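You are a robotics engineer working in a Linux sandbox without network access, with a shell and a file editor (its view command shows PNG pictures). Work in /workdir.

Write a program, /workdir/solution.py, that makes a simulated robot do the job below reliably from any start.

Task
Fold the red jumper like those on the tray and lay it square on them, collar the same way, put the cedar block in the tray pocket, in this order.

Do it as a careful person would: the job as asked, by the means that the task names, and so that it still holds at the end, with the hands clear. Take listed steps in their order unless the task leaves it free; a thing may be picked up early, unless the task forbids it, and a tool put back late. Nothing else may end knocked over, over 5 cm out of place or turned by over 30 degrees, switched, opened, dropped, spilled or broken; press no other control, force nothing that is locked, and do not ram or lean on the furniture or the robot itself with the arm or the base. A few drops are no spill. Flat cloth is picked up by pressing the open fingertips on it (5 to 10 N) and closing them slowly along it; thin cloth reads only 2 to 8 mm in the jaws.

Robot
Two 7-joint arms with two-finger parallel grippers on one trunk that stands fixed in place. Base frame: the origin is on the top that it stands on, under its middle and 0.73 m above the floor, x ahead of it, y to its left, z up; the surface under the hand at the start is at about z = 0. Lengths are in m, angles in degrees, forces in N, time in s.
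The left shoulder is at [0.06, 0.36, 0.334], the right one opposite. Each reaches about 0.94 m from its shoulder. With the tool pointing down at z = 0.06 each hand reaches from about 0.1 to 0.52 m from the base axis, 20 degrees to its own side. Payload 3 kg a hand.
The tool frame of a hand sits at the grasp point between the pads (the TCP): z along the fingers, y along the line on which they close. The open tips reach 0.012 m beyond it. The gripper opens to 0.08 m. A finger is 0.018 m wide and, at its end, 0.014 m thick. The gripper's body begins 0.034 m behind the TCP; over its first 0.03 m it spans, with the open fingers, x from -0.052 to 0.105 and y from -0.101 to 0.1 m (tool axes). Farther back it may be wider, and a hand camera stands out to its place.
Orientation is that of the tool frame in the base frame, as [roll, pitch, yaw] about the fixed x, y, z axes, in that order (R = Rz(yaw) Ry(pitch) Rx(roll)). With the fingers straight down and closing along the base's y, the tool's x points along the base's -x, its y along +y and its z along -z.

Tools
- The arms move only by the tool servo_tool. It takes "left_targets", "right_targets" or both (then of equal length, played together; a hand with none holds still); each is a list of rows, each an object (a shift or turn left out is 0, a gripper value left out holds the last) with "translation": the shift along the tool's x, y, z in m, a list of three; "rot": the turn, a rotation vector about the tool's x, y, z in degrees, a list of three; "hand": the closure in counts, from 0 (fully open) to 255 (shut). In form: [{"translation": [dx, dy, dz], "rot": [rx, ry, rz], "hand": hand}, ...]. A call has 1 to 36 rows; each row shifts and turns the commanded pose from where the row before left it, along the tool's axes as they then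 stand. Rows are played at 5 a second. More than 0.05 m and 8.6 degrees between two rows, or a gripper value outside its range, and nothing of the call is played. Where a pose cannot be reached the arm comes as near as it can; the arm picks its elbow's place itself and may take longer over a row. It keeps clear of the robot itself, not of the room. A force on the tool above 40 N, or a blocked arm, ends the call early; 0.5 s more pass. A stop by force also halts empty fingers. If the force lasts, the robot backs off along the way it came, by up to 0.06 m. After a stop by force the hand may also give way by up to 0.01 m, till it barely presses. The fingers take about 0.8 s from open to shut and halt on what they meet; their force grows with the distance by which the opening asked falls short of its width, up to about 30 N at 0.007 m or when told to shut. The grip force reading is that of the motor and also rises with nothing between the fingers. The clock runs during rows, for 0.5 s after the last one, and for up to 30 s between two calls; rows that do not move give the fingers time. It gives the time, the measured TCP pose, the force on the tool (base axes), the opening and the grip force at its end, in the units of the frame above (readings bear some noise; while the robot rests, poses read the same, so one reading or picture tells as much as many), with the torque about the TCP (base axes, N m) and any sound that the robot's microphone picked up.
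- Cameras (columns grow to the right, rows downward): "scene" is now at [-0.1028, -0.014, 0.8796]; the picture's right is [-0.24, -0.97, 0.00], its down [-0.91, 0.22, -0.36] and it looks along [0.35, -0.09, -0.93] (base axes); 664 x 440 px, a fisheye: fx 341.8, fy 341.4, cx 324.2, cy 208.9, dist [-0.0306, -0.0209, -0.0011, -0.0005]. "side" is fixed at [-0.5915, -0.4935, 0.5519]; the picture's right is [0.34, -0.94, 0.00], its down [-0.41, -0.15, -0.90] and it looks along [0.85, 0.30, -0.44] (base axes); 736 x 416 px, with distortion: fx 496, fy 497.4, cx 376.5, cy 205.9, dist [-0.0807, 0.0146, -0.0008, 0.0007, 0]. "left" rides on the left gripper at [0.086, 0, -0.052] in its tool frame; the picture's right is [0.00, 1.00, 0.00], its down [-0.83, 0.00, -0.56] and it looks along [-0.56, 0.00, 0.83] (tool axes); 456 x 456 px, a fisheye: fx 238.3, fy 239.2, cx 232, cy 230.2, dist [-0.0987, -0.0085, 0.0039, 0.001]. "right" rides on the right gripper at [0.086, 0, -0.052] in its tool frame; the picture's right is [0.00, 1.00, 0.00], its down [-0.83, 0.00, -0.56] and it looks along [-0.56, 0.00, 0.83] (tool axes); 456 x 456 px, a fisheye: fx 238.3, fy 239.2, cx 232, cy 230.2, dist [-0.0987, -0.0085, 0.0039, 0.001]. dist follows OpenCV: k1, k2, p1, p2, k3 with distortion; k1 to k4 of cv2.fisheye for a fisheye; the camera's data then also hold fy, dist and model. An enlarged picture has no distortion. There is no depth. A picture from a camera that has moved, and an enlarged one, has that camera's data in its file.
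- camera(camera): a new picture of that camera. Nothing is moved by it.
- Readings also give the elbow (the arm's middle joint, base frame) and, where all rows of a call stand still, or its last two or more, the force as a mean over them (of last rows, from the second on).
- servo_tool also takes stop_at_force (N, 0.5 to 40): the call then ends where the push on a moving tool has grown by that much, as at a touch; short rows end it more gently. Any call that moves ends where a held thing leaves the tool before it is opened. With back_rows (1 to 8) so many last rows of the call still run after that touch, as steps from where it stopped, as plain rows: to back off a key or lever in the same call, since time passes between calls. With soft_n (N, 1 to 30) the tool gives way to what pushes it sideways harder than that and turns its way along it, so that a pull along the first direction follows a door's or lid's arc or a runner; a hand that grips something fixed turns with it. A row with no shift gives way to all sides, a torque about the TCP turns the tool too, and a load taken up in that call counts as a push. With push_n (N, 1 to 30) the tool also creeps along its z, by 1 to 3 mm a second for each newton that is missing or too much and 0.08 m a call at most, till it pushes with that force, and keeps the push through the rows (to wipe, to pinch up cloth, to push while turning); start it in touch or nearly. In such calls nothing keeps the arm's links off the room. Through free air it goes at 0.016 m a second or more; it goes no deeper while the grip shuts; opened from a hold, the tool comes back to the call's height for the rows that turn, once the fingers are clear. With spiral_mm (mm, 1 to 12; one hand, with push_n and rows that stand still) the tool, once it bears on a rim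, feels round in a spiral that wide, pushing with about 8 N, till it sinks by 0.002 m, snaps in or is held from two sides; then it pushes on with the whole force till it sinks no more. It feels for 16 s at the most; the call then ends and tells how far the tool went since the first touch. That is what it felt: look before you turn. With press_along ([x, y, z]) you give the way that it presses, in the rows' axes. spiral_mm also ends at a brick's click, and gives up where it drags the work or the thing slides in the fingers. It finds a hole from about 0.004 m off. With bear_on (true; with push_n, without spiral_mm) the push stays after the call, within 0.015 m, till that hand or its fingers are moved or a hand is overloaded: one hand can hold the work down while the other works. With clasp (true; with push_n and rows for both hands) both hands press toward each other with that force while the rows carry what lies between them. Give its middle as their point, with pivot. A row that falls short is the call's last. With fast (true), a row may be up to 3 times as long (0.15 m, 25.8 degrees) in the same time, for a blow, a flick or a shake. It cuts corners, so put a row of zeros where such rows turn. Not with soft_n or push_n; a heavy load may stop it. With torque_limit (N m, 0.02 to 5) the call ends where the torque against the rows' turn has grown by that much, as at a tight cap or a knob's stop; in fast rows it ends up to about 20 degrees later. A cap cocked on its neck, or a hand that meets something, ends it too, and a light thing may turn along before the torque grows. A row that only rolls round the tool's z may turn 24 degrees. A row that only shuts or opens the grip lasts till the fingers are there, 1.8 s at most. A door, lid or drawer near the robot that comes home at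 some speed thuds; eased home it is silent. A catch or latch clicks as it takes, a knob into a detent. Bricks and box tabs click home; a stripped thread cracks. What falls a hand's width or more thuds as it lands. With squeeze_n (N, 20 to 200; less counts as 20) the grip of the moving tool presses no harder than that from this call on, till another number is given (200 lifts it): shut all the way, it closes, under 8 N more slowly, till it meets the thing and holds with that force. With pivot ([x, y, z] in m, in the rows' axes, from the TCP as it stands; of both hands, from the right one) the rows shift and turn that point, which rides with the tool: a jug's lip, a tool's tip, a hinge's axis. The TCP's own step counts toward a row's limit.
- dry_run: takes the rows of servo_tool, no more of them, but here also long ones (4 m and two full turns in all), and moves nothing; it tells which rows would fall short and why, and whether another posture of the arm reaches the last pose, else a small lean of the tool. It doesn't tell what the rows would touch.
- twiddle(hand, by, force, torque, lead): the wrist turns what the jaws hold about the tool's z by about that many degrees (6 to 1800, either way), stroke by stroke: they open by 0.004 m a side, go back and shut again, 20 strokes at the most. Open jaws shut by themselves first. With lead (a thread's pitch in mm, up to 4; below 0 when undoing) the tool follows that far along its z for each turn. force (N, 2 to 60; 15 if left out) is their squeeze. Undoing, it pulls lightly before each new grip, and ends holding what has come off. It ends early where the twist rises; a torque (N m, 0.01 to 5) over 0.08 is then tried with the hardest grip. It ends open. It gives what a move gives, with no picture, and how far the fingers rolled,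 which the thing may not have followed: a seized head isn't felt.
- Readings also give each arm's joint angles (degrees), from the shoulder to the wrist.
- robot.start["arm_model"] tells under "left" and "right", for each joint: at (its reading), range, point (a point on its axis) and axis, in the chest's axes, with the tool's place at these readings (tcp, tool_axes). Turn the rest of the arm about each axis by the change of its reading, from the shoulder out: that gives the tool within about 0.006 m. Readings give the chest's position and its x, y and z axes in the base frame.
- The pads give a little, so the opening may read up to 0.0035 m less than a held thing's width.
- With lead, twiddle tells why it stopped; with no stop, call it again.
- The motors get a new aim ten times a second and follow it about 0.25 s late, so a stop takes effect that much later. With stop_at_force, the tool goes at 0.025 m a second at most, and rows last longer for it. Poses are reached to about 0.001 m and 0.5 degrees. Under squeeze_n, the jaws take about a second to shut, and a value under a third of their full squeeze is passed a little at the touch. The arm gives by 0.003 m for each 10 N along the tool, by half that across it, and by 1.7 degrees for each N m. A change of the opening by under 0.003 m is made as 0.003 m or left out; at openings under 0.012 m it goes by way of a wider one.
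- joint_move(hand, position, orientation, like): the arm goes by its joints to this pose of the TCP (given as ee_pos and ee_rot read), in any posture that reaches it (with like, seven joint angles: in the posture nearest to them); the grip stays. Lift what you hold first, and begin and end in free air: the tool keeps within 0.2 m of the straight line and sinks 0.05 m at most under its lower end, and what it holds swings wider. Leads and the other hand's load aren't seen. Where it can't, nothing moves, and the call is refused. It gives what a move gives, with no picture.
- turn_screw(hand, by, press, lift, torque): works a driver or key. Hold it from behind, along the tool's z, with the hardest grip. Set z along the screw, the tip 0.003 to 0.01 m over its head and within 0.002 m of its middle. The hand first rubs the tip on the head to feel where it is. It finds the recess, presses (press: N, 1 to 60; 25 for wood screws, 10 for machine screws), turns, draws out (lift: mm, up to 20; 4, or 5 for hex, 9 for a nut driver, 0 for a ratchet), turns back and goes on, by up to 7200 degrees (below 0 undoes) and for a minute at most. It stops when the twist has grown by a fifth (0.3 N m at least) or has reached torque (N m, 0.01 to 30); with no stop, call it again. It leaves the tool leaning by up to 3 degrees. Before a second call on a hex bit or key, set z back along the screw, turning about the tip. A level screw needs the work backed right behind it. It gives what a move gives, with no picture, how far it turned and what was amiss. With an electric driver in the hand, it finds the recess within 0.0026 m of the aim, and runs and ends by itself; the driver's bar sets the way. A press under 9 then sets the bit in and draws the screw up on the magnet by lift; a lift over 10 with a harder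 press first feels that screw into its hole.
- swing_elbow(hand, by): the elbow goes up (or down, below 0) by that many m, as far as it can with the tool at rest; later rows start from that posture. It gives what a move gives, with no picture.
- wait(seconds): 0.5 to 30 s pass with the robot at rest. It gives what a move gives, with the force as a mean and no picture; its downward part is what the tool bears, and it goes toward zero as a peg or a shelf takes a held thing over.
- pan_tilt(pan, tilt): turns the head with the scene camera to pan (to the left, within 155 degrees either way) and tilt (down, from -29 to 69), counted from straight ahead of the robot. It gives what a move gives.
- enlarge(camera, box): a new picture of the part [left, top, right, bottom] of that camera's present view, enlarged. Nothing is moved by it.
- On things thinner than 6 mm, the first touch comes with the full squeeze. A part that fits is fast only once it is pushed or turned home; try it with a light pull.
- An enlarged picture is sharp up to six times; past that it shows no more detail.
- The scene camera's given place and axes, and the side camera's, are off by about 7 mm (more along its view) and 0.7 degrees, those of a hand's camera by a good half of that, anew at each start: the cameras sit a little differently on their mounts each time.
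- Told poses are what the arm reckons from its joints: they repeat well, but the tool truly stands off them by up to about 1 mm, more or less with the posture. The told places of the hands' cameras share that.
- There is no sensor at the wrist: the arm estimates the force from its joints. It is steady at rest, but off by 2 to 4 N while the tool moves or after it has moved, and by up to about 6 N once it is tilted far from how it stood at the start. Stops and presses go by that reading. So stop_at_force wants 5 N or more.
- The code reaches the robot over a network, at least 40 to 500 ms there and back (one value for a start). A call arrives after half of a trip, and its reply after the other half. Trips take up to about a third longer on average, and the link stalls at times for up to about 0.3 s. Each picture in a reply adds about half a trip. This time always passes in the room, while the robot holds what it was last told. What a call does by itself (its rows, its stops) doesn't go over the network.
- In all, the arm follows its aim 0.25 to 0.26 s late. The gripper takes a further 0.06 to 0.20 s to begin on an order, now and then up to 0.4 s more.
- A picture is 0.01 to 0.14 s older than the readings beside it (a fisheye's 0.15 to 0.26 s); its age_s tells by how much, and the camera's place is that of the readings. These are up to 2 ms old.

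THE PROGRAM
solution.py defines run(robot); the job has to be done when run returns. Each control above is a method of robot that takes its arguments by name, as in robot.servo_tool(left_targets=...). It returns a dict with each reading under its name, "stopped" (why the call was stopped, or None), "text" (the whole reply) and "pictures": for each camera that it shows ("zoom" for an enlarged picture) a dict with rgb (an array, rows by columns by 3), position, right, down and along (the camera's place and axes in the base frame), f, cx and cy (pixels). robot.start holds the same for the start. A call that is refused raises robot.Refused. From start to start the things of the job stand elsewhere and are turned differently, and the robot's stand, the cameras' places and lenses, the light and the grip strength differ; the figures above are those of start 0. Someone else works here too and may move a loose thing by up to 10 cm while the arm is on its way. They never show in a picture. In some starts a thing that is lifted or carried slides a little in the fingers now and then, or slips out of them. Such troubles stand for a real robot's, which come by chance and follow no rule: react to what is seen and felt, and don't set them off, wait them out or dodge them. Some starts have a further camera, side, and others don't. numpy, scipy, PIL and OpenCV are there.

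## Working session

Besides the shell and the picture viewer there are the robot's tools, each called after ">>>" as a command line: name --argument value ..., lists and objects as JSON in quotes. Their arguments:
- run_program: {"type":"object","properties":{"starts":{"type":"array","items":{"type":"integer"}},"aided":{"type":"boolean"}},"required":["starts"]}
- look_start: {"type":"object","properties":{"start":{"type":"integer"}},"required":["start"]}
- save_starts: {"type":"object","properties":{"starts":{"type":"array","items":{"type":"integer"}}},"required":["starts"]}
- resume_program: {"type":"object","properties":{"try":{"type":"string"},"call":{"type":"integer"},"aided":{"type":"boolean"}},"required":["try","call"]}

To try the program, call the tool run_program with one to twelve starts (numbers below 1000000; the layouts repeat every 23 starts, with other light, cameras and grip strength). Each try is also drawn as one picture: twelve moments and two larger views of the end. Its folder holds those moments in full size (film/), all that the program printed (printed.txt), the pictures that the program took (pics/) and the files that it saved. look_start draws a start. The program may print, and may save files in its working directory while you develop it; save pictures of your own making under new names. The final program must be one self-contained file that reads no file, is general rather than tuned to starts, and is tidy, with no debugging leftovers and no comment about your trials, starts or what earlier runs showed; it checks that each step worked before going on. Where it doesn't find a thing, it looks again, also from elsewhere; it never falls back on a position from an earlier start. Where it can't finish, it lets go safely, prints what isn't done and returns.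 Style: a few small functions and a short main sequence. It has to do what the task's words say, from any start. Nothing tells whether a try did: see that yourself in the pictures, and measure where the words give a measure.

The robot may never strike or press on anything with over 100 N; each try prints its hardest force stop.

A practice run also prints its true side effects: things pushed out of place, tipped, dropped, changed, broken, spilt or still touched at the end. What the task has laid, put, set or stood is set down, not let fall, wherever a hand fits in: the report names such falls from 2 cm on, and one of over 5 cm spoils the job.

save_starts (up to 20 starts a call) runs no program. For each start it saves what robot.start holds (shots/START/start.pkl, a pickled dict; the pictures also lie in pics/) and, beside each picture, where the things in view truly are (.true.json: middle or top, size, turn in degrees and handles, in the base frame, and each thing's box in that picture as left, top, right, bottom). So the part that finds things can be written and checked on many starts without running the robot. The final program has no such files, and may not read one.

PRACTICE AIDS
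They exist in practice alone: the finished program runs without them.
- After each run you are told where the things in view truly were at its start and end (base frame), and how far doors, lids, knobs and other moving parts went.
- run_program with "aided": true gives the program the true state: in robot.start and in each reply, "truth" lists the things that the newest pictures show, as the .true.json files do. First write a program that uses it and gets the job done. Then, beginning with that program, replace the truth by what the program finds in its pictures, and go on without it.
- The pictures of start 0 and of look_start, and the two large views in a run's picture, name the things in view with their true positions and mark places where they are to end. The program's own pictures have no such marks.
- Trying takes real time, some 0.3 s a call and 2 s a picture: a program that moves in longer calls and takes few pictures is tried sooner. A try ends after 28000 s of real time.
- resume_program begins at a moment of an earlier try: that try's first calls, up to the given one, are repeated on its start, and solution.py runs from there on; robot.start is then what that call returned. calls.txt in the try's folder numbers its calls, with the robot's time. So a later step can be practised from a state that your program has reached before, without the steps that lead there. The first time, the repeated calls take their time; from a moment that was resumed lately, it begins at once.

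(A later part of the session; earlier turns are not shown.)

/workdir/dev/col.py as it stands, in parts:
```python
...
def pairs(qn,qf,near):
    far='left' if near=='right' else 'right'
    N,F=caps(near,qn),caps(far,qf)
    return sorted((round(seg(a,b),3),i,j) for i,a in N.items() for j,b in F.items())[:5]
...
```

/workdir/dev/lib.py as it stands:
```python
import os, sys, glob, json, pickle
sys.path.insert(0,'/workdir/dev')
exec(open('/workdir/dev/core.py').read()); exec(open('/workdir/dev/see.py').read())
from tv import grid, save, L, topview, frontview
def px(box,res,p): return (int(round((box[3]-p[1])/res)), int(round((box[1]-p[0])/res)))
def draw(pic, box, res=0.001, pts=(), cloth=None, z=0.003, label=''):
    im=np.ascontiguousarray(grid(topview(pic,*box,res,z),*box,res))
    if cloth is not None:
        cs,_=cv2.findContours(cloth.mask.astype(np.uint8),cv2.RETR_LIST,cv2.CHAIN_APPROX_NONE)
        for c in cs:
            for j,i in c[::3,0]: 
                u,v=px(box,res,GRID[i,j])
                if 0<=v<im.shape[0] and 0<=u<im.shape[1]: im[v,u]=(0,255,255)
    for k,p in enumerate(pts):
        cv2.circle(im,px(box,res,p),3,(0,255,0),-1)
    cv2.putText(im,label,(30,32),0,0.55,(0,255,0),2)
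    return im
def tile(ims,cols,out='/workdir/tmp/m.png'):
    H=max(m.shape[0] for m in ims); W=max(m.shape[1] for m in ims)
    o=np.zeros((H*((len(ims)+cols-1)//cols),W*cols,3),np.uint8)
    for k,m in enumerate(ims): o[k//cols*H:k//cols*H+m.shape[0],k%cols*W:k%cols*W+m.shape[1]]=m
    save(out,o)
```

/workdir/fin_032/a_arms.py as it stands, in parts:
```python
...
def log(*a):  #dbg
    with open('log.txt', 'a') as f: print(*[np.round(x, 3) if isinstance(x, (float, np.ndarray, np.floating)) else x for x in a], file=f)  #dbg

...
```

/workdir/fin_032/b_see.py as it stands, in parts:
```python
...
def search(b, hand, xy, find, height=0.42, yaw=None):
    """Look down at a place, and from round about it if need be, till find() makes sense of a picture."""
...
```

```bash
cd /workdir; cat dev/col.py; cat dev/kin.py | head -50; grep -l "meet the other arm" runs/02[6-9]*/log.txt runs/03*/log.txt; echo; grep -B3 -A3 "meet the other arm" runs/032_start100/log.txt | cut -c1-260
```

```text
exec(open('/workdir/dev/kin.py').read())
np.set_printoptions(suppress=True,precision=3,linewidth=200)
def caps(h,q):
    x,R,P,A=fk(h,q); z=R[:,2]
    w7=x-0.207*z
    return {'upper':(P[1],P[3]),'fore':(P[3],P[4]),'w56':(P[4]-0.03*A[5],P[4]+0.03*A[5]),'w7':(x-0.26*z,x-0.1*z),'palm':(x-0.06*z-0.075*R[:,1],x-0.06*z+0.075*R[:,1]),'cam':(x-0.06*z,x-0.06*z+0.086*R[:,0])}
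def seg(a,b):
    t=np.linspace(0,1,25)[:,None]; return np.linalg.norm((a[0]+t*(a[1]-a[0]))[:,None]-(b[0]+t*(b[1]-b[0]))[None],axis=2).min()
def pairs(qn,qf,near):
    far='left' if near=='right' else 'right'
    N,F=caps(near,qn),caps(far,qf)
    return sorted((round(seg(a,b),3),i,j) for i,a in N.items() for j,b in F.items())[:5]
if __name__=='__main__':
  for lab,qn,qf,near in [('113 ok',[-53,18,41,161,54,1,-158],[68,53,-4,86,0,28,-24],'right'),('115 meet',[2,6,-13,160,40,18,-140],[63,51,-1,84,2,34,-29],'right'),
    ('151 meet',[-40,5,26,161,31,16,-134],[-88,-60,143,82,47,41,-51],'right'),('B90 ok',[-37,12,30,164,-17,14,-80],[55,42,6,104,16,30,-45],'left'),('B92 ok',[-44,-39,33,157,29,86,-121],[54,22,8,97,17,69,-36],'left'),
    ('69 meet',[-1,35,-37,120,36,36,-148],[43,47,33,62,-25,75,-17],'right')]:
    print(lab,pairs(qn,qf,near))
    for h,q in ((near,qn),('left' if near=='right' else 'right',qf)):
        x,R,P,A=fk(h,q); m=np.array([1,1 if near=='left' else -1,1]); print('   tcp',x*m,'elbow',P[3]*m,'wrist',P[4]*m,'w7',(x-0.207*R[:,2])*m)
import numpy as np
from scipy.spatial.transform import Rotation as Rot
import pickle
M = pickle.load(open('/workdir/shots/0/start.pkl','rb'))['arm_model']
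CH = np.array([0,0,0.334])
def rod(a, t):
    K = np.array([[0,-a[2],a[1]],[a[2],0,-a[0]],[-a[1],a[0],0]])
    return np.eye(3)+np.sin(t)*K+(1-np.cos(t))*K@K
def fk(h, q):
    m = M[h]; R = np.eye(3); t = np.zeros(3); pts=[]; axes=[]
    for i in range(7):
        a = np.array(m['axis'][i]); a=a/np.linalg.norm(a); p = np.array(m['point'][i])
        pts.append(R@p+t+CH); axes.append(R@a)
        Ri = rod(a, np.radians(q[i]-m['at'][i]))
        t = t + R@(p-Ri@p); R = R@Ri
    return R@np.array(m['tcp'])+t+CH, R@np.array(m['tool_axes']).T, np.array(pts), np.array(axes)
def ik(h, p, R, q0, it=100):
    q = np.array(q0,float); lo,hi = np.array(M[h]['range']).T
    for _ in range(it):
        x,Rx,pts,axes = fk(h,q)
        e = np.r_[p-x, 0.3*Rot.from_matrix(R@Rx.T).as_rotvec()]
        if np.linalg.norm(e)<3e-4: break
        J = np.vstack([np.cross(axes,x-pts).T, 0.3*axes.T])
        free = np.ones(7)
        for _ in range(3):
            Jf = J*free
            dq = np.degrees(Jf.T@np.linalg.solve(Jf@Jf.T+1e-4*np.eye(6), e))
            hit = ((q>=hi-1e-6)&(dq>0))|((q<=lo+1e-6)&(dq<0))
            if not hit.any(): break
            free[hit]=0
        q = np.clip(q+dq*min(1,10/np.abs(dq).max()),lo,hi)
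    return q, np.linalg.norm(e)
runs/026_start0/log.txt
runs/026_start13/log.txt
runs/026_start15/log.txt
runs/026_start18/log.txt
runs/026_start2/log.txt
runs/026_start8/log.txt
runs/027_start0/log.txt
runs/027_start18/log.txt
runs/028_start16/log.txt
runs/028_start24/log.txt
runs/028_start41/log.txt
runs/028_start79/log.txt
runs/029_start129/log.txt
runs/029_start87/log.txt
runs/032_start100/log.txt
runs/032_start20/log.txt
runs/032_start33/log.txt
runs/032_start73/log.txt

    near [ 0.402 -0.058  0.202] [-92.  -0. -10.] F [0.0, -0.4, -1.5] w 0.0065 q [-88, -9, 138, 133, 23, 34, -60] elb [0.11 0.25 0.64] 
    far [ 0.397 -0.191  0.202] [88.  0. 10.] F [0.8, -0.5, 0.9] w 0.0067 q [14, -19, 12, 161, 23, 35, -81] elb [ 0.03 -0.35  0.66] 
    T [[0.402, -0.063, 0.19], [0.398, -0.205, 0.198], [0.404, -0.048, 0.203], [0.401, -0.002, 0.017]] [0.427, -0.026, 0.04] 0.17 0.214
[130] servo_tool real 47 sim 287.2  ['left hand out of reach, approached as far as the arm can: row 7 (row 7: the arm would meet the other arm; short by 0.011 m and 3.0 degrees)']
    near [ 0.336 -0.059  0.15 ] [-92. -23. -22.] F [0.0, 0.9, -1.9] w 0.0065 q [-98, -9, 154, 140, 45, 28, -75] elb [0.11 0.24 0.63] 
    far [ 0.321 -0.19   0.145] [ 88. -22.  -3.] F [1.2, -1.4, 0.6] w 0.0067 q [63, -19, -36, 167, -11, 36, -50] elb [ 0.09 -0.42  0.66] 
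SHORT 0.086
```

```bash
cd /workdir; cat > dev/meet.py <<'E'
import re,glob
_n=__name__; __name__='x'; exec(open('/workdir/dev/col.py').read())
FB=(2,3,6,8,12,15,17,19)
rows=[]
for f in sorted(glob.glob('/workdir/runs/02[89]*/log.txt')+glob.glob('/workdir/runs/03*/log.txt')):
    s=int(f.split('start')[1].split('/')[0]); near='left' if s%23 in FB else 'right'
    L=open(f).read().split('\n')
    for i,l in enumerate(L[:-2]):
        if l.startswith('[') and L[i+1].startswith('    near') and L[i+2].startswith('    far'):
            qn,qf=[eval(re.search(r' q (\[.*?\])',x)[1]) for x in L[i+1:i+3]]
            P=pairs(qn,qf,near)
            if P[0][0]<0.2 or 'meet the' in l: rows.append(('meet the other' in l,f[14:26],l[:6],P[:3],L[i+1][9:45],L[i+2][8:45],qn,qf, re.search(r'(\w+) hand out',l)[1]==near if 'meet the' in l else None))
for r in rows:
    if r[0]: print(*r)
print()
ok=sorted([r for r in rows if not r[0]],key=lambda r:r[3][0][0])
for r in ok[:14]: print(*r)
print()
for key in (('w7','w7'),('palm','palm'),('w56','w7'),('w7','w56'),('fore','w7'),('w56','w56')):
    v=sorted((d,r[0],r[1],r[2]) for r in rows for d,i,j in r[3] if (i,j)==key)
    print(key,[(a,int(b)) for a,b,_,_ in v[:16]])
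E
python3 dev/meet.py | cut -c1-330
```

```text
True 028_start16/ [117]  [(np.float64(0.159), 'palm', 'palm'), (np.float64(0.161), 'cam', 'cam'), (np.float64(0.161), 'cam', 'palm')] [0.372 0.473 0.056] [-89.   5.   1.] [0.373 0.333 0.067] [91.  8. 20.] F [ [75, -30, -114, 160, -78, 27, -55] [79, 52, -15, 89, 30, 21, -45] False
True 028_start16/ [126]  [(np.float64(0.145), 'w56', 'w7'), (np.float64(0.151), 'palm', 'palm'), (np.float64(0.154), 'cam', 'cam')] [0.43  0.474 0.246] [-89. -12.  -5.] [0.436 0.336 0.227] [ 91. -13.  15.]  [102, 26, -120, 144, 24, 66, -126] [63, 50, -9, 61, 28, 66, -44] False
True 028_start41/ [134]  [(np.float64(0.158), 'palm', 'palm'), (np.float64(0.159), 'w7', 'cam'), (np.float64(0.159), 'w7', 'palm')] [0.383 0.457 0.056] [-90.   7.   2.] [0.383 0.317 0.078] [90.  8. 20.] F [ [74, -37, -111, 159, -86, 33, -49] [79, 49, -16, 92, 32, 21, -47] False
True 028_start79/ [110]  [(np.float64(0.157), 'palm', 'palm'), (np.float64(0.158), 'cam', 'cam'), (np.float64(0.158), 'cam', 'palm')] [0.386 0.452 0.055] [-89.   7.   2.] [0.389 0.311 0.077] [91.  8. 20.] F [ [77, -35, -112, 159, -86, 31, -46] [78, 49, -15, 93, 33, 20, -50] False
True 032_start100 [130]  [(np.float64(0.144), 'palm', 'palm'), (np.float64(0.145), 'cam', 'palm'), (np.float64(0.146), 'cam', 'cam')] [ 0.336 -0.059  0.15 ] [-92. -23. -2 [ 0.321 -0.19   0.145] [ 88. -22.  -3 [-98, -9, 154, 140, 45, 28, -75] [63, -19, -36, 167, -11, 36, -50] True
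True 032_start33/ [123]  [(np.float64(0.142), 'palm', 'palm'), (np.float64(0.143), 'cam', 'cam'), (np.float64(0.143), 'cam', 'palm')] [0.373 0.45  0.056] [-90.   2.   0.] [0.372 0.32  0.068] [90.  3. 20.] F [ [73, -38, -109, 160, -79, 36, -53] [42, 53, 26, 91, -29, 23, -10] False
True 032_start33/ [130]  [(np.float64(0.133), 'palm', 'palm'), (np.float64(0.136), 'palm', 'cam'), (np.float64(0.137), 'cam', 'cam')] [0.412 0.441 0.139] [-90. -13.  -2.] [0.407 0.328 0.127] [ 90. -12.  17.]  [61, -14, -77, 154, -21, 45, -88] [32, 58, 39, 77, -17, 46, -25] False
True 032_start73/ [121]  [(np.float64(0.144), 'w56', 'w7'), (np.float64(0.146), 'palm', 'palm'), (np.float64(0.147), 'cam', 'cam')] [0.4   0.45  0.073] [-88.   3.   0.] [0.405 0.32  0.085] [92.  2. 20.] F [ [-4, 5, -8, 165, 12, 7, -112] [55, 49, 9, 88, 2, 24, -34] False

False 032_start33/ [127]  [(np.float64(0.123), 'palm', 'palm'), (np.float64(0.124), 'cam', 'cam'), (np.float64(0.124), 'cam', 'palm')] [0.373 0.45  0.02 ] [-90.  -1.  -1.] [0.377 0.34  0.022] [90.  3. 20.] F [ [124, -21, -156, 159, -66, 9, -57] [46, 61, 23, 82, -30, 22, -10] None
False 032_start33/ [126]  [(np.float64(0.125), 'palm', 'palm'), (np.float64(0.127), 'cam', 'cam'), (np.float64(0.127), 'cam', 'palm')] [0.373 0.45  0.02 ] [-90.  -1.  -1.] [0.375 0.34  0.021] [90.  3. 20.] F [ [124, -21, -156, 159, -67, 8, -56] [45, 61, 23, 82, -30, 22, -10] None
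False 032_start33/ [128]  [(np.float64(0.126), 'cam', 'cam'), (np.float64(0.126), 'cam', 'palm'), (np.float64(0.126), 'palm', 'cam')] [0.373 0.45  0.021] [-90.  -1.  -1.] [0.377 0.34  0.023] [90.  3. 20.] F [ [124, -20, -156, 159, -67, 9, -57] [46, 61, 23, 82, -30, 22, -10] None
False 032_start33/ [129]  [(np.float64(0.129), 'cam', 'palm'), (np.float64(0.129), 'palm', 'cam'), (np.float64(0.129), 'palm', 'palm')] [0.373 0.45  0.021] [-90.  -1.  -1.] [0.376 0.341 0.023] [90.  3. 20.] F [ [124, -20, -156, 159, -68, 8, -56] [45, 61, 23, 82, -30, 22, -11] None
False 032_start23/ [146]  [(np.float64(0.13), 'palm', 'palm'), (np.float64(0.137), 'cam', 'palm'), (np.float64(0.137), 'palm', 'cam')] [0.206 0.034 0.1  ] [-69. -19. -19.] [ 0.252 -0.085  0.099] [111. -26.  -1 [43, 0, 21, 160, 71, 27, -71] [-34, 17, 78, 156, 2, 40, -68] None
False 032_start39/ [131]  [(np.float64(0.13), 'palm', 'palm'), (np.float64(0.14), 'cam', 'palm'), (np.float64(0.141), 'cam', 'cam')] [0.13  0.187 0.205] [-102.  -52.     [0.104 0.063 0.204] [ 78. -48.  27.]  [37, -23, 5, 167, 27, 85, -76] [45, -5, 22, 151, 75, 60, -68] None
False 032_start82/ [128]  [(np.float64(0.13), 'palm', 'palm'), (np.float64(0.14), 'cam', 'cam'), (np.float64(0.14), 'cam', 'palm')] [0.116 0.136 0.188] [-96. -49.   3.] [0.1   0.013 0.188] [ 84. -46.  22.]  [40, -20, 11, 166, 38, 77, -71] [54, -9, 12, 158, 70, 58, -72] None
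False 029_start26/ [102]  [(np.float64(0.131), 'palm', 'palm'), (np.float64(0.136), 'cam', 'cam'), (np.float64(0.136), 'cam', 'palm')] [0.349 0.337 0.022] [-91. -10.   0.] [0.345 0.212 0.024] [ 89. -10.  20.]  [-32, 16, 26, 165, -37, 13, -61] [46, 43, 18, 112, 26, 16, -57] None
False 032_start42/ [138]  [(np.float64(0.131), 'palm', 'palm'), (np.float64(0.134), 'cam', 'palm'), (np.float64(0.134), 'palm', 'cam')] [0.355 0.324 0.019] [-90.  -7.   0.] [0.356 0.199 0.019] [90. -8. 20.] F [ [-26, 17, 22, 164, -42, 10, -54] [27, 48, 31, 114, -18, 12, -26] None
False 032_start20/ [130]  [(np.float64(0.132), 'palm', 'palm'), (np.float64(0.138), 'palm', 'cam'), (np.float64(0.139), 'cam', 'cam')] [ 0.207 -0.021  0.1  ] [-75. -22. -1 [ 0.239 -0.144  0.1  ] [105. -28.   2 [12, 11, 52, 152, 53, 25, -62] [-89, 6, 130, 164, 23, 42, -83] None
False 029_start87/ [117]  [(np.float64(0.133), 'palm', 'w7'), (np.float64(0.134), 'palm', 'palm'), (np.float64(0.137), 'cam', 'w7')] [0.126 0.005 0.188] [-111.  -59.  -2 [ 0.08  -0.117  0.189] [ 69. -51.  -6 [-22, -8, 76, 154, 70, 79, -108] [45, -18, 14, 165, 42, 77, -39] None
False 032_start20/ [125]  [(np.float64(0.133), 'palm', 'palm'), (np.float64(0.143), 'cam', 'cam'), (np.float64(0.143), 'cam', 'palm')] [ 0.078 -0.043  0.208] [-75. -47. -2 [ 0.111 -0.165  0.207] [105. -53.  -8 [-7, -38, 74, 156, 93, 89, -67] [-70, 68, 98, 167, -22, 79, -23] None
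False 032_start42/ [137]  [(np.float64(0.133), 'palm', 'palm'), (np.float64(0.136), 'cam', 'cam'), (np.float64(0.136), 'cam', 'palm')] [0.355 0.324 0.019] [-90.  -7.   0.] [0.356 0.199 0.019] [90. -8. 20.] F [ [-26, 17, 22, 164, -42, 11, -54] [27, 48, 31, 114, -18, 12, -26] None
False 029_start129 [115]  [(np.float64(0.134), 'palm', 'palm'), (np.float64(0.135), 'cam', 'cam'), (np.float64(0.135), 'cam', 'palm')] [0.388 0.445 0.022] [-90.   2.   0.] [0.389 0.322 0.02 ] [90.  3. 20.] F [ [-27, 19, 0, 160, -56, -2, -62] [77, 58, -14, 84, 42, 23, -55] None

('w7', 'w7') []
('palm', 'palm') [(np.float64(0.123), 0), (np.float64(0.125), 0), (np.float64(0.129), 0), (np.float64(0.13), 0), (np.float64(0.13), 0), (np.float64(0.13), 0), (np.float64(0.131), 0), (np.float64(0.131), 0), (np.float64(0.132), 0), (np.float64(0.133), 0), (np.float64(0.133), 0), (np.float64(0.133), 1), (np.float64(0.134), 0), (np
('w56', 'w7') [(np.float64(0.142), 0), (np.float64(0.144), 1), (np.float64(0.145), 0), (np.float64(0.145), 0), (np.float64(0.145), 1), (np.float64(0.148), 0), (np.float64(0.15), 0), (np.float64(0.188), 0), (np.float64(0.189), 0), (np.float64(0.196), 0), (np.float64(0.196), 0), (np.float64(0.198), 0), (np.float64(0.199), 0)]
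('w7', 'w56') []
('fore', 'w7') [(np.float64(0.204), 0), (np.float64(0.211), 0), (np.float64(0.218), 0)]
('w56', 'w56') [(np.float64(0.188), 0), (np.float64(0.188), 0), (np.float64(0.194), 0)]
```

```bash
cd /workdir; cat dev/raw.py; for s in 20 23 29 39 42 61 67 81 82; do echo == $s; grep -E "^(package|FINAL|tips)" runs/032_start$s/log.txt | cut -c1-260; done; python3 dev/raw.py 032 finalzoom 400 5
```

```text
exec(open('/workdir/dev/lib.py').read())
# raw.py RUN tag size cols [starts]  : raw pictures, cropped round the red cloth, each scaled to size px
run,tags=sys.argv[1],sys.argv[2].split(','); S=int(sys.argv[3]); cols=int(sys.argv[4])
only=[int(v) for v in sys.argv[5].split(',')] if len(sys.argv)>5 else None
ims=[]
def num(d): return int(d.split('start')[-1].split('_')[0])
for d in sorted(sum([glob.glob(f'/workdir/runs/{r}_*') for r in run.split(',')],[]),key=lambda d:(num(d)%23 in (2,3,6,8,12,15,17,19),num(d),d)):
    if only and num(d) not in only: continue
    for f in sorted(glob.glob(f'{d}/*.pkl')):
        if os.path.basename(f)[4:-4] not in tags: continue
        im=L(f)['rgb']
        a,b=chroma(im); m=largest((a>0.7)&(b<0.22)); ys,xs=np.nonzero(m)
        if len(ys) and not os.environ.get('FULL'):
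            H=min(int(max(np.ptp(ys),np.ptp(xs),100)*float(os.environ.get('M',0.7))),min(im.shape[:2])//2)
            cy,cx=int(np.clip((ys.min()+ys.max())/2,H,im.shape[0]-H)),int(np.clip((xs.min()+xs.max())/2,H,im.shape[1]-H)); im=im[cy-H:cy+H,cx-H:cx+H]
        sc=S/max(im.shape[:2])
        im=cv2.resize(im,None,fx=sc,fy=sc,interpolation=cv2.INTER_CUBIC if sc>1 else cv2.INTER_AREA)
        cv2.putText(im,f'{os.path.basename(d)[:3]*("," in run)} {num(d)} {os.path.basename(f)[:-4]}',(5,16),0,0.5,(0,255,0),2); ims.append(im)
tile(ims,cols); print(len(ims))
== 20
package 0.177 [-0.106  0.09 ] 0.196 ends [-0.107  0.089] [-0.105  0.087] v [-0.     0.177] height 0.057
tips [ 0.057  0.134 -0.061  0.132] aside 0.006 half 0.063
FINAL size [0.191 0.179] pile [0.18  0.188] off [-0.007  0.004  0.009  0.   ] fill 0.96 truth [ 0.085 -0.077  0.086  0.08  -0.084  0.101 -0.097 -0.061] 0.104 0.072
FINAL size [0.191 0.18 ] pile [0.18  0.188] off [-0.007  0.004  0.009  0.001] fill 0.967 truth [ 0.086 -0.078  0.088  0.084 -0.079  0.107 -0.097 -0.061] 0.098 0.07
== 23
package 0.17 [-0.109  0.103] 0.213 ends [-0.108  0.098] [-0.112  0.107] v [0.001 0.174] height 0.05
tips [ 0.062  0.127 -0.056  0.126] aside 0.006 half 0.063
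FINAL size [0.205 0.178] pile [0.177 0.184] off [-0.008  0.02   0.012  0.006] fill 0.965 truth [ 0.098 -0.071  0.118  0.086 -0.083  0.102 -0.09  -0.071] 0.094 0.069
FINAL size [0.205 0.179] pile [0.177 0.184] off [-0.008  0.02   0.011  0.006] fill 0.964 truth [ 0.099 -0.071  0.118  0.086 -0.084  0.101 -0.09  -0.071] 0.091 0.069
== 29
package 0.171 [-0.094  0.11 ] 0.205 ends [-0.094  0.112] [-0.092  0.108] v [-0.001  0.172] height 0.045
tips [ 0.072  0.129 -0.047  0.128] aside 0.005 half 0.064
FINAL size [0.199 0.162] pile [0.176 0.179] off [-0.015  0.008  0.    -0.017] fill 0.923 truth [ 0.076 -0.086  0.102  0.054 -0.089  0.075 -0.101 -0.076] 0.113 0.071
FINAL size [0.197 0.166] pile [0.176 0.179] off [-0.013  0.008 -0.001 -0.014] fill 0.981 truth [ 0.084 -0.079  0.097  0.082 -0.091  0.077 -0.102 -0.076] 0.105 0.07
== 39
package 0.174 [-0.105  0.101] 0.207 ends [-0.106  0.098] [-0.104  0.102] v [0.001 0.175] height 0.051
tips [ 0.063  0.131 -0.056  0.132] aside 0.005 half 0.064
FINAL size [0.196 0.167] pile [0.177 0.184] off [-0.01   0.009  0.006 -0.011] fill 0.986 truth [-0.096 -0.067  0.099 -0.066  0.101  0.09  -0.099  0.083] 0.097 0.07
FINAL size [0.196 0.168] pile [0.177 0.184] off [-0.011  0.008  0.005 -0.011] fill 0.985 truth [-0.096 -0.067  0.099 -0.066  0.105  0.087 -0.099  0.083] 0.092 0.07
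== 42
package 0.175 [-0.105  0.109] 0.214 ends [-0.107  0.111] [-0.105  0.108] v [0.    0.176] height 0.047
tips [ 0.066  0.131 -0.054  0.133] aside 0.004 half 0.064
FINAL size [0.206 0.183] pile [0.176 0.18 ] off [-0.013  0.018 -0.014 -0.011] fill 0.831 truth [-0.076 -0.101  0.102 -0.069  0.078  0.08  -0.078  0.08 ] 0.112 0.072
FINAL size [0.207 0.183] pile [0.176 0.18 ] off [-0.013  0.017 -0.014 -0.011] fill 0.838 truth [-0.076 -0.101  0.109 -0.062  0.081  0.08  -0.078  0.08 ] 0.106 0.07
== 61
package 0.176 [-0.09   0.087] 0.176 ends [-0.097  0.085] [-0.084  0.085] v [-0.007  0.177] height 0.052
tips [ 0.064  0.122 -0.058  0.122] aside 0.004 half 0.065
FINAL size [0.18  0.156] pile [0.178 0.18 ] off [-0.006 -0.004  0.002 -0.022] fill 0.852 truth [-0.095 -0.072  0.063 -0.067  0.076  0.057 -0.082  0.071] 0.129 0.076
FINAL size [0.179 0.157] pile [0.178 0.18 ] off [-0.006 -0.005  0.003 -0.02 ] fill 0.918 truth [-0.091 -0.076  0.065 -0.067  0.077  0.066 -0.081  0.074] 0.125 0.073
== 67
package 0.165 [-0.094  0.097] 0.19 ends [-0.092  0.091] [-0.088  0.096] v [-0.     0.167] height 0.054
tips [ 0.066  0.11  -0.054  0.109] aside 0.005 half 0.064
FINAL size [0.195 0.14 ] pile [0.176 0.183] off [-0.006  0.014  0.014 -0.029] fill 0.895 truth [-0.081 -0.054  0.075 -0.073  0.097  0.064 -0.089  0.04 ] 0.127 0.076
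FINAL size [0.19  0.152] pile [0.176 0.183] off [-0.005  0.01   0.016 -0.016] fill 0.87 truth [-0.081 -0.054  0.076 -0.073  0.086  0.088 -0.088  0.041] 0.119 0.074
== 81
package 0.17 [-0.107  0.108] 0.215 ends [-0.106  0.106] [-0.112  0.11 ] v [0.    0.172] height 0.05
tips [ 0.065  0.116 -0.054  0.117] aside 0.005 half 0.064
FINAL size [0.204 0.174] pile [0.175 0.179] off [-0.015  0.014  0.011  0.005] fill 0.868 truth [ 0.09  -0.079  0.101  0.057 -0.101  0.083 -0.102 -0.067] 0.118 0.071
FINAL size [0.207 0.175] pile [0.175 0.179] off [-0.015  0.016  0.011  0.007] fill 0.918 truth [ 0.09  -0.079  0.102  0.082 -0.103  0.084 -0.102 -0.067] 0.105 0.069
== 82
package 0.172 [-0.103  0.101] 0.204 ends [-0.108  0.1  ] [-0.101  0.102] v [-0.003  0.173] height 0.055
tips [ 0.064  0.117 -0.053  0.117] aside 0.006 half 0.063
FINAL size [0.199 0.176] pile [0.179 0.186] off [-0.005  0.015  0.007 -0.003] fill 0.998 truth [-0.087 -0.072  0.101 -0.073  0.105  0.092 -0.08   0.096] 0.094 0.069
FINAL size [0.2   0.176] pile [0.179 0.186] off [-0.006  0.015  0.007 -0.003] fill 0.997 truth [-0.087 -0.072  0.101 -0.073  0.104  0.094 -0.081  0.096] 0.092 0.069
18
```

View /workdir/tmp/m.png

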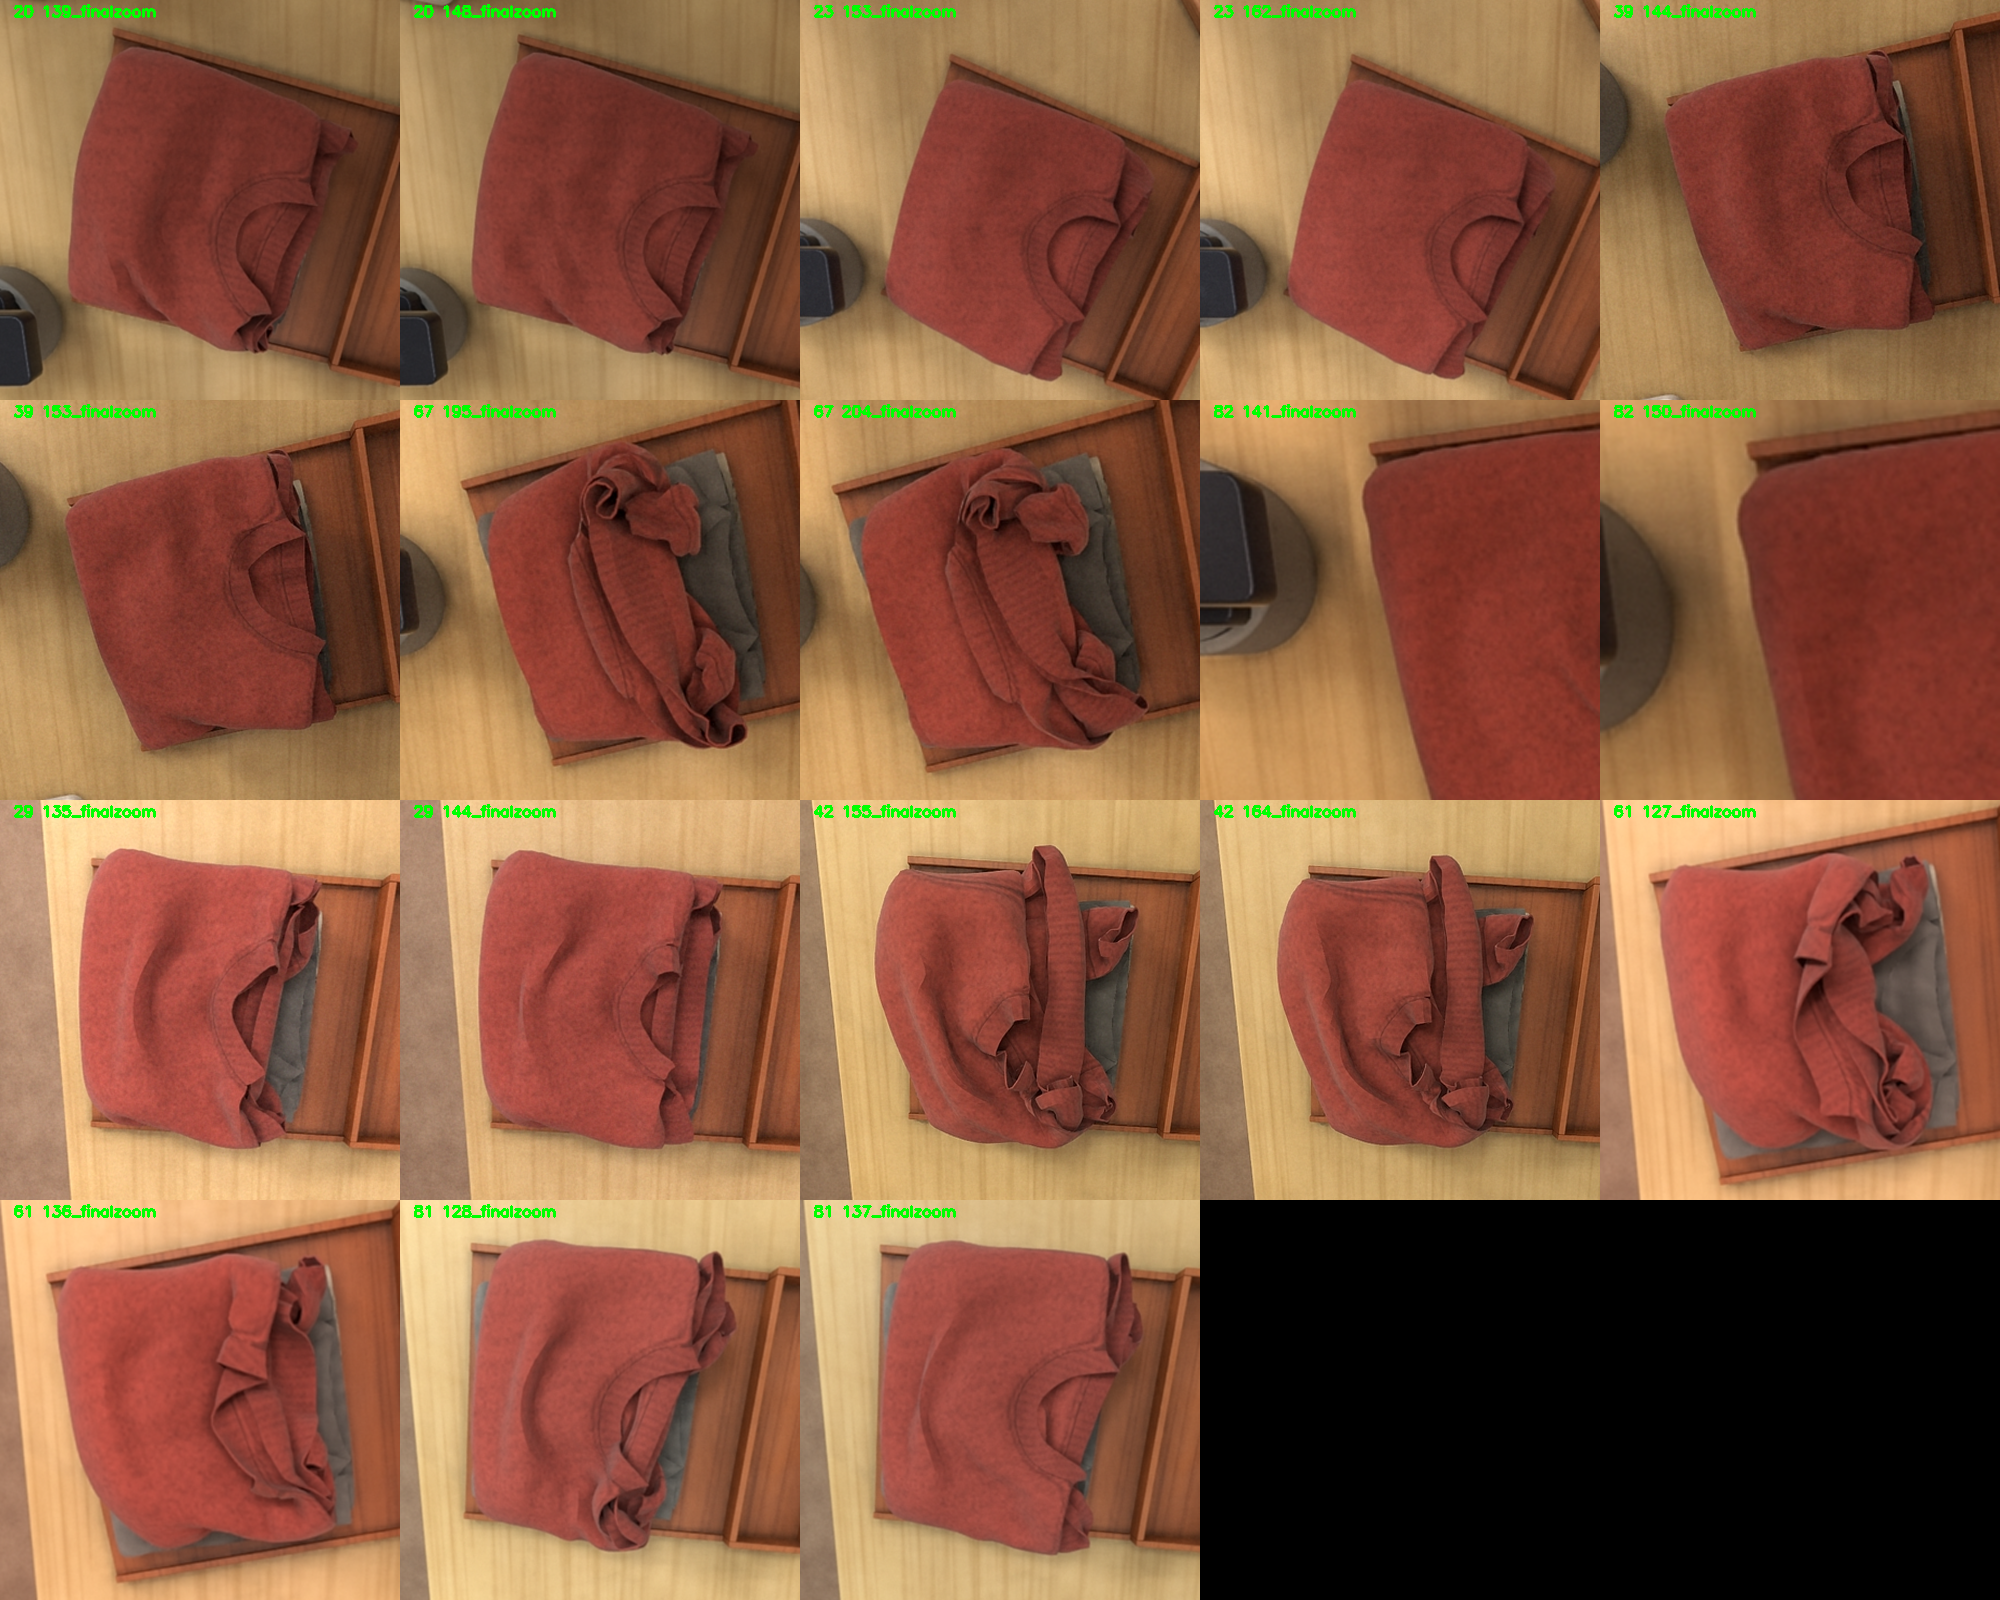

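```bash
cd /workdir; for s in 2 26 54 84; do echo == $s; grep -E "^(package|FINAL|tips)" runs/029_start$s/log.txt | cut -c1-260; done; grep -n "bite" fin_029/c_job.py; python3 dev/raw.py 029 finalzoom 400 4; cp tmp/m.png tmp/m1.png;  python3 dev/raw.py 029,032 carry,over,down 330 6 2,26,54,29,81,61,42,23
```

```text
== 2
package 0.179 [-0.091  0.087] 0.178 ends [-0.089  0.085] [-0.084  0.083] v [-0.004  0.178]
FINAL size [0.169 0.163] pile [0.169 0.178] off [-0.003 -0.003  0.018  0.004] fill 0.955 truth [-0.084 -0.07   0.071 -0.057  0.083  0.096 -0.072  0.101]
== 26
package 0.173 [-0.086  0.088] 0.174 ends [-0.089  0.089] [-0.081  0.087] v [-0.004  0.176]
FINAL size [0.167 0.175] pile [0.171 0.179] off [-0.081 -0.084  0.106  0.102] fill 0.896 truth [-0.138  0.186  0.006  0.174 -0.002  0.033 -0.165  0.024]
== 54
package 0.181 [-0.097  0.098] 0.195 ends [-0.099  0.095] [-0.095  0.097] v [0.001 0.182]
FINAL size [0.191 0.161] pile [0.176 0.182] off [-0.009  0.006  0.016 -0.006] fill 0.912 truth [ 0.064 -0.055  0.089  0.075 -0.068  0.104 -0.101 -0.061]
== 84
package 0.157 [-0.121  0.091] 0.212 ends [-0.111  0.089] [-0.123  0.095] v [-0.002  0.156]
FINAL size [0.222 0.162] pile [0.173 0.181] off [-0.032  0.018 -0.011 -0.03 ] fill 0.877 truth [-0.099 -0.091  0.092 -0.072  0.112  0.056 -0.121  0.027]
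214:    half, bite, inset, lean, steps = 0.065, 0.06, 0.022, 3, 1
216:    if VAR == 2: bite, inset, lean, steps = 0.07, 0.003, 3, 3  #dbg
217:    if table.ahead < 0: bite, inset, lean, steps = (0.07, 0.055, 0.07)[VAR], 0.003, 8, (3, 3, 1)[VAR]  #dbg
218:    free = top - inset - bite
219:    spots = pair(b, f.at(sides.mean(), free + bite / 2), 0.028, half, f.side, 10 * f.side - lean * f.along)
220:    pinch(b, spots, bite, rows=10, steps=steps, force=9)
12
24
```

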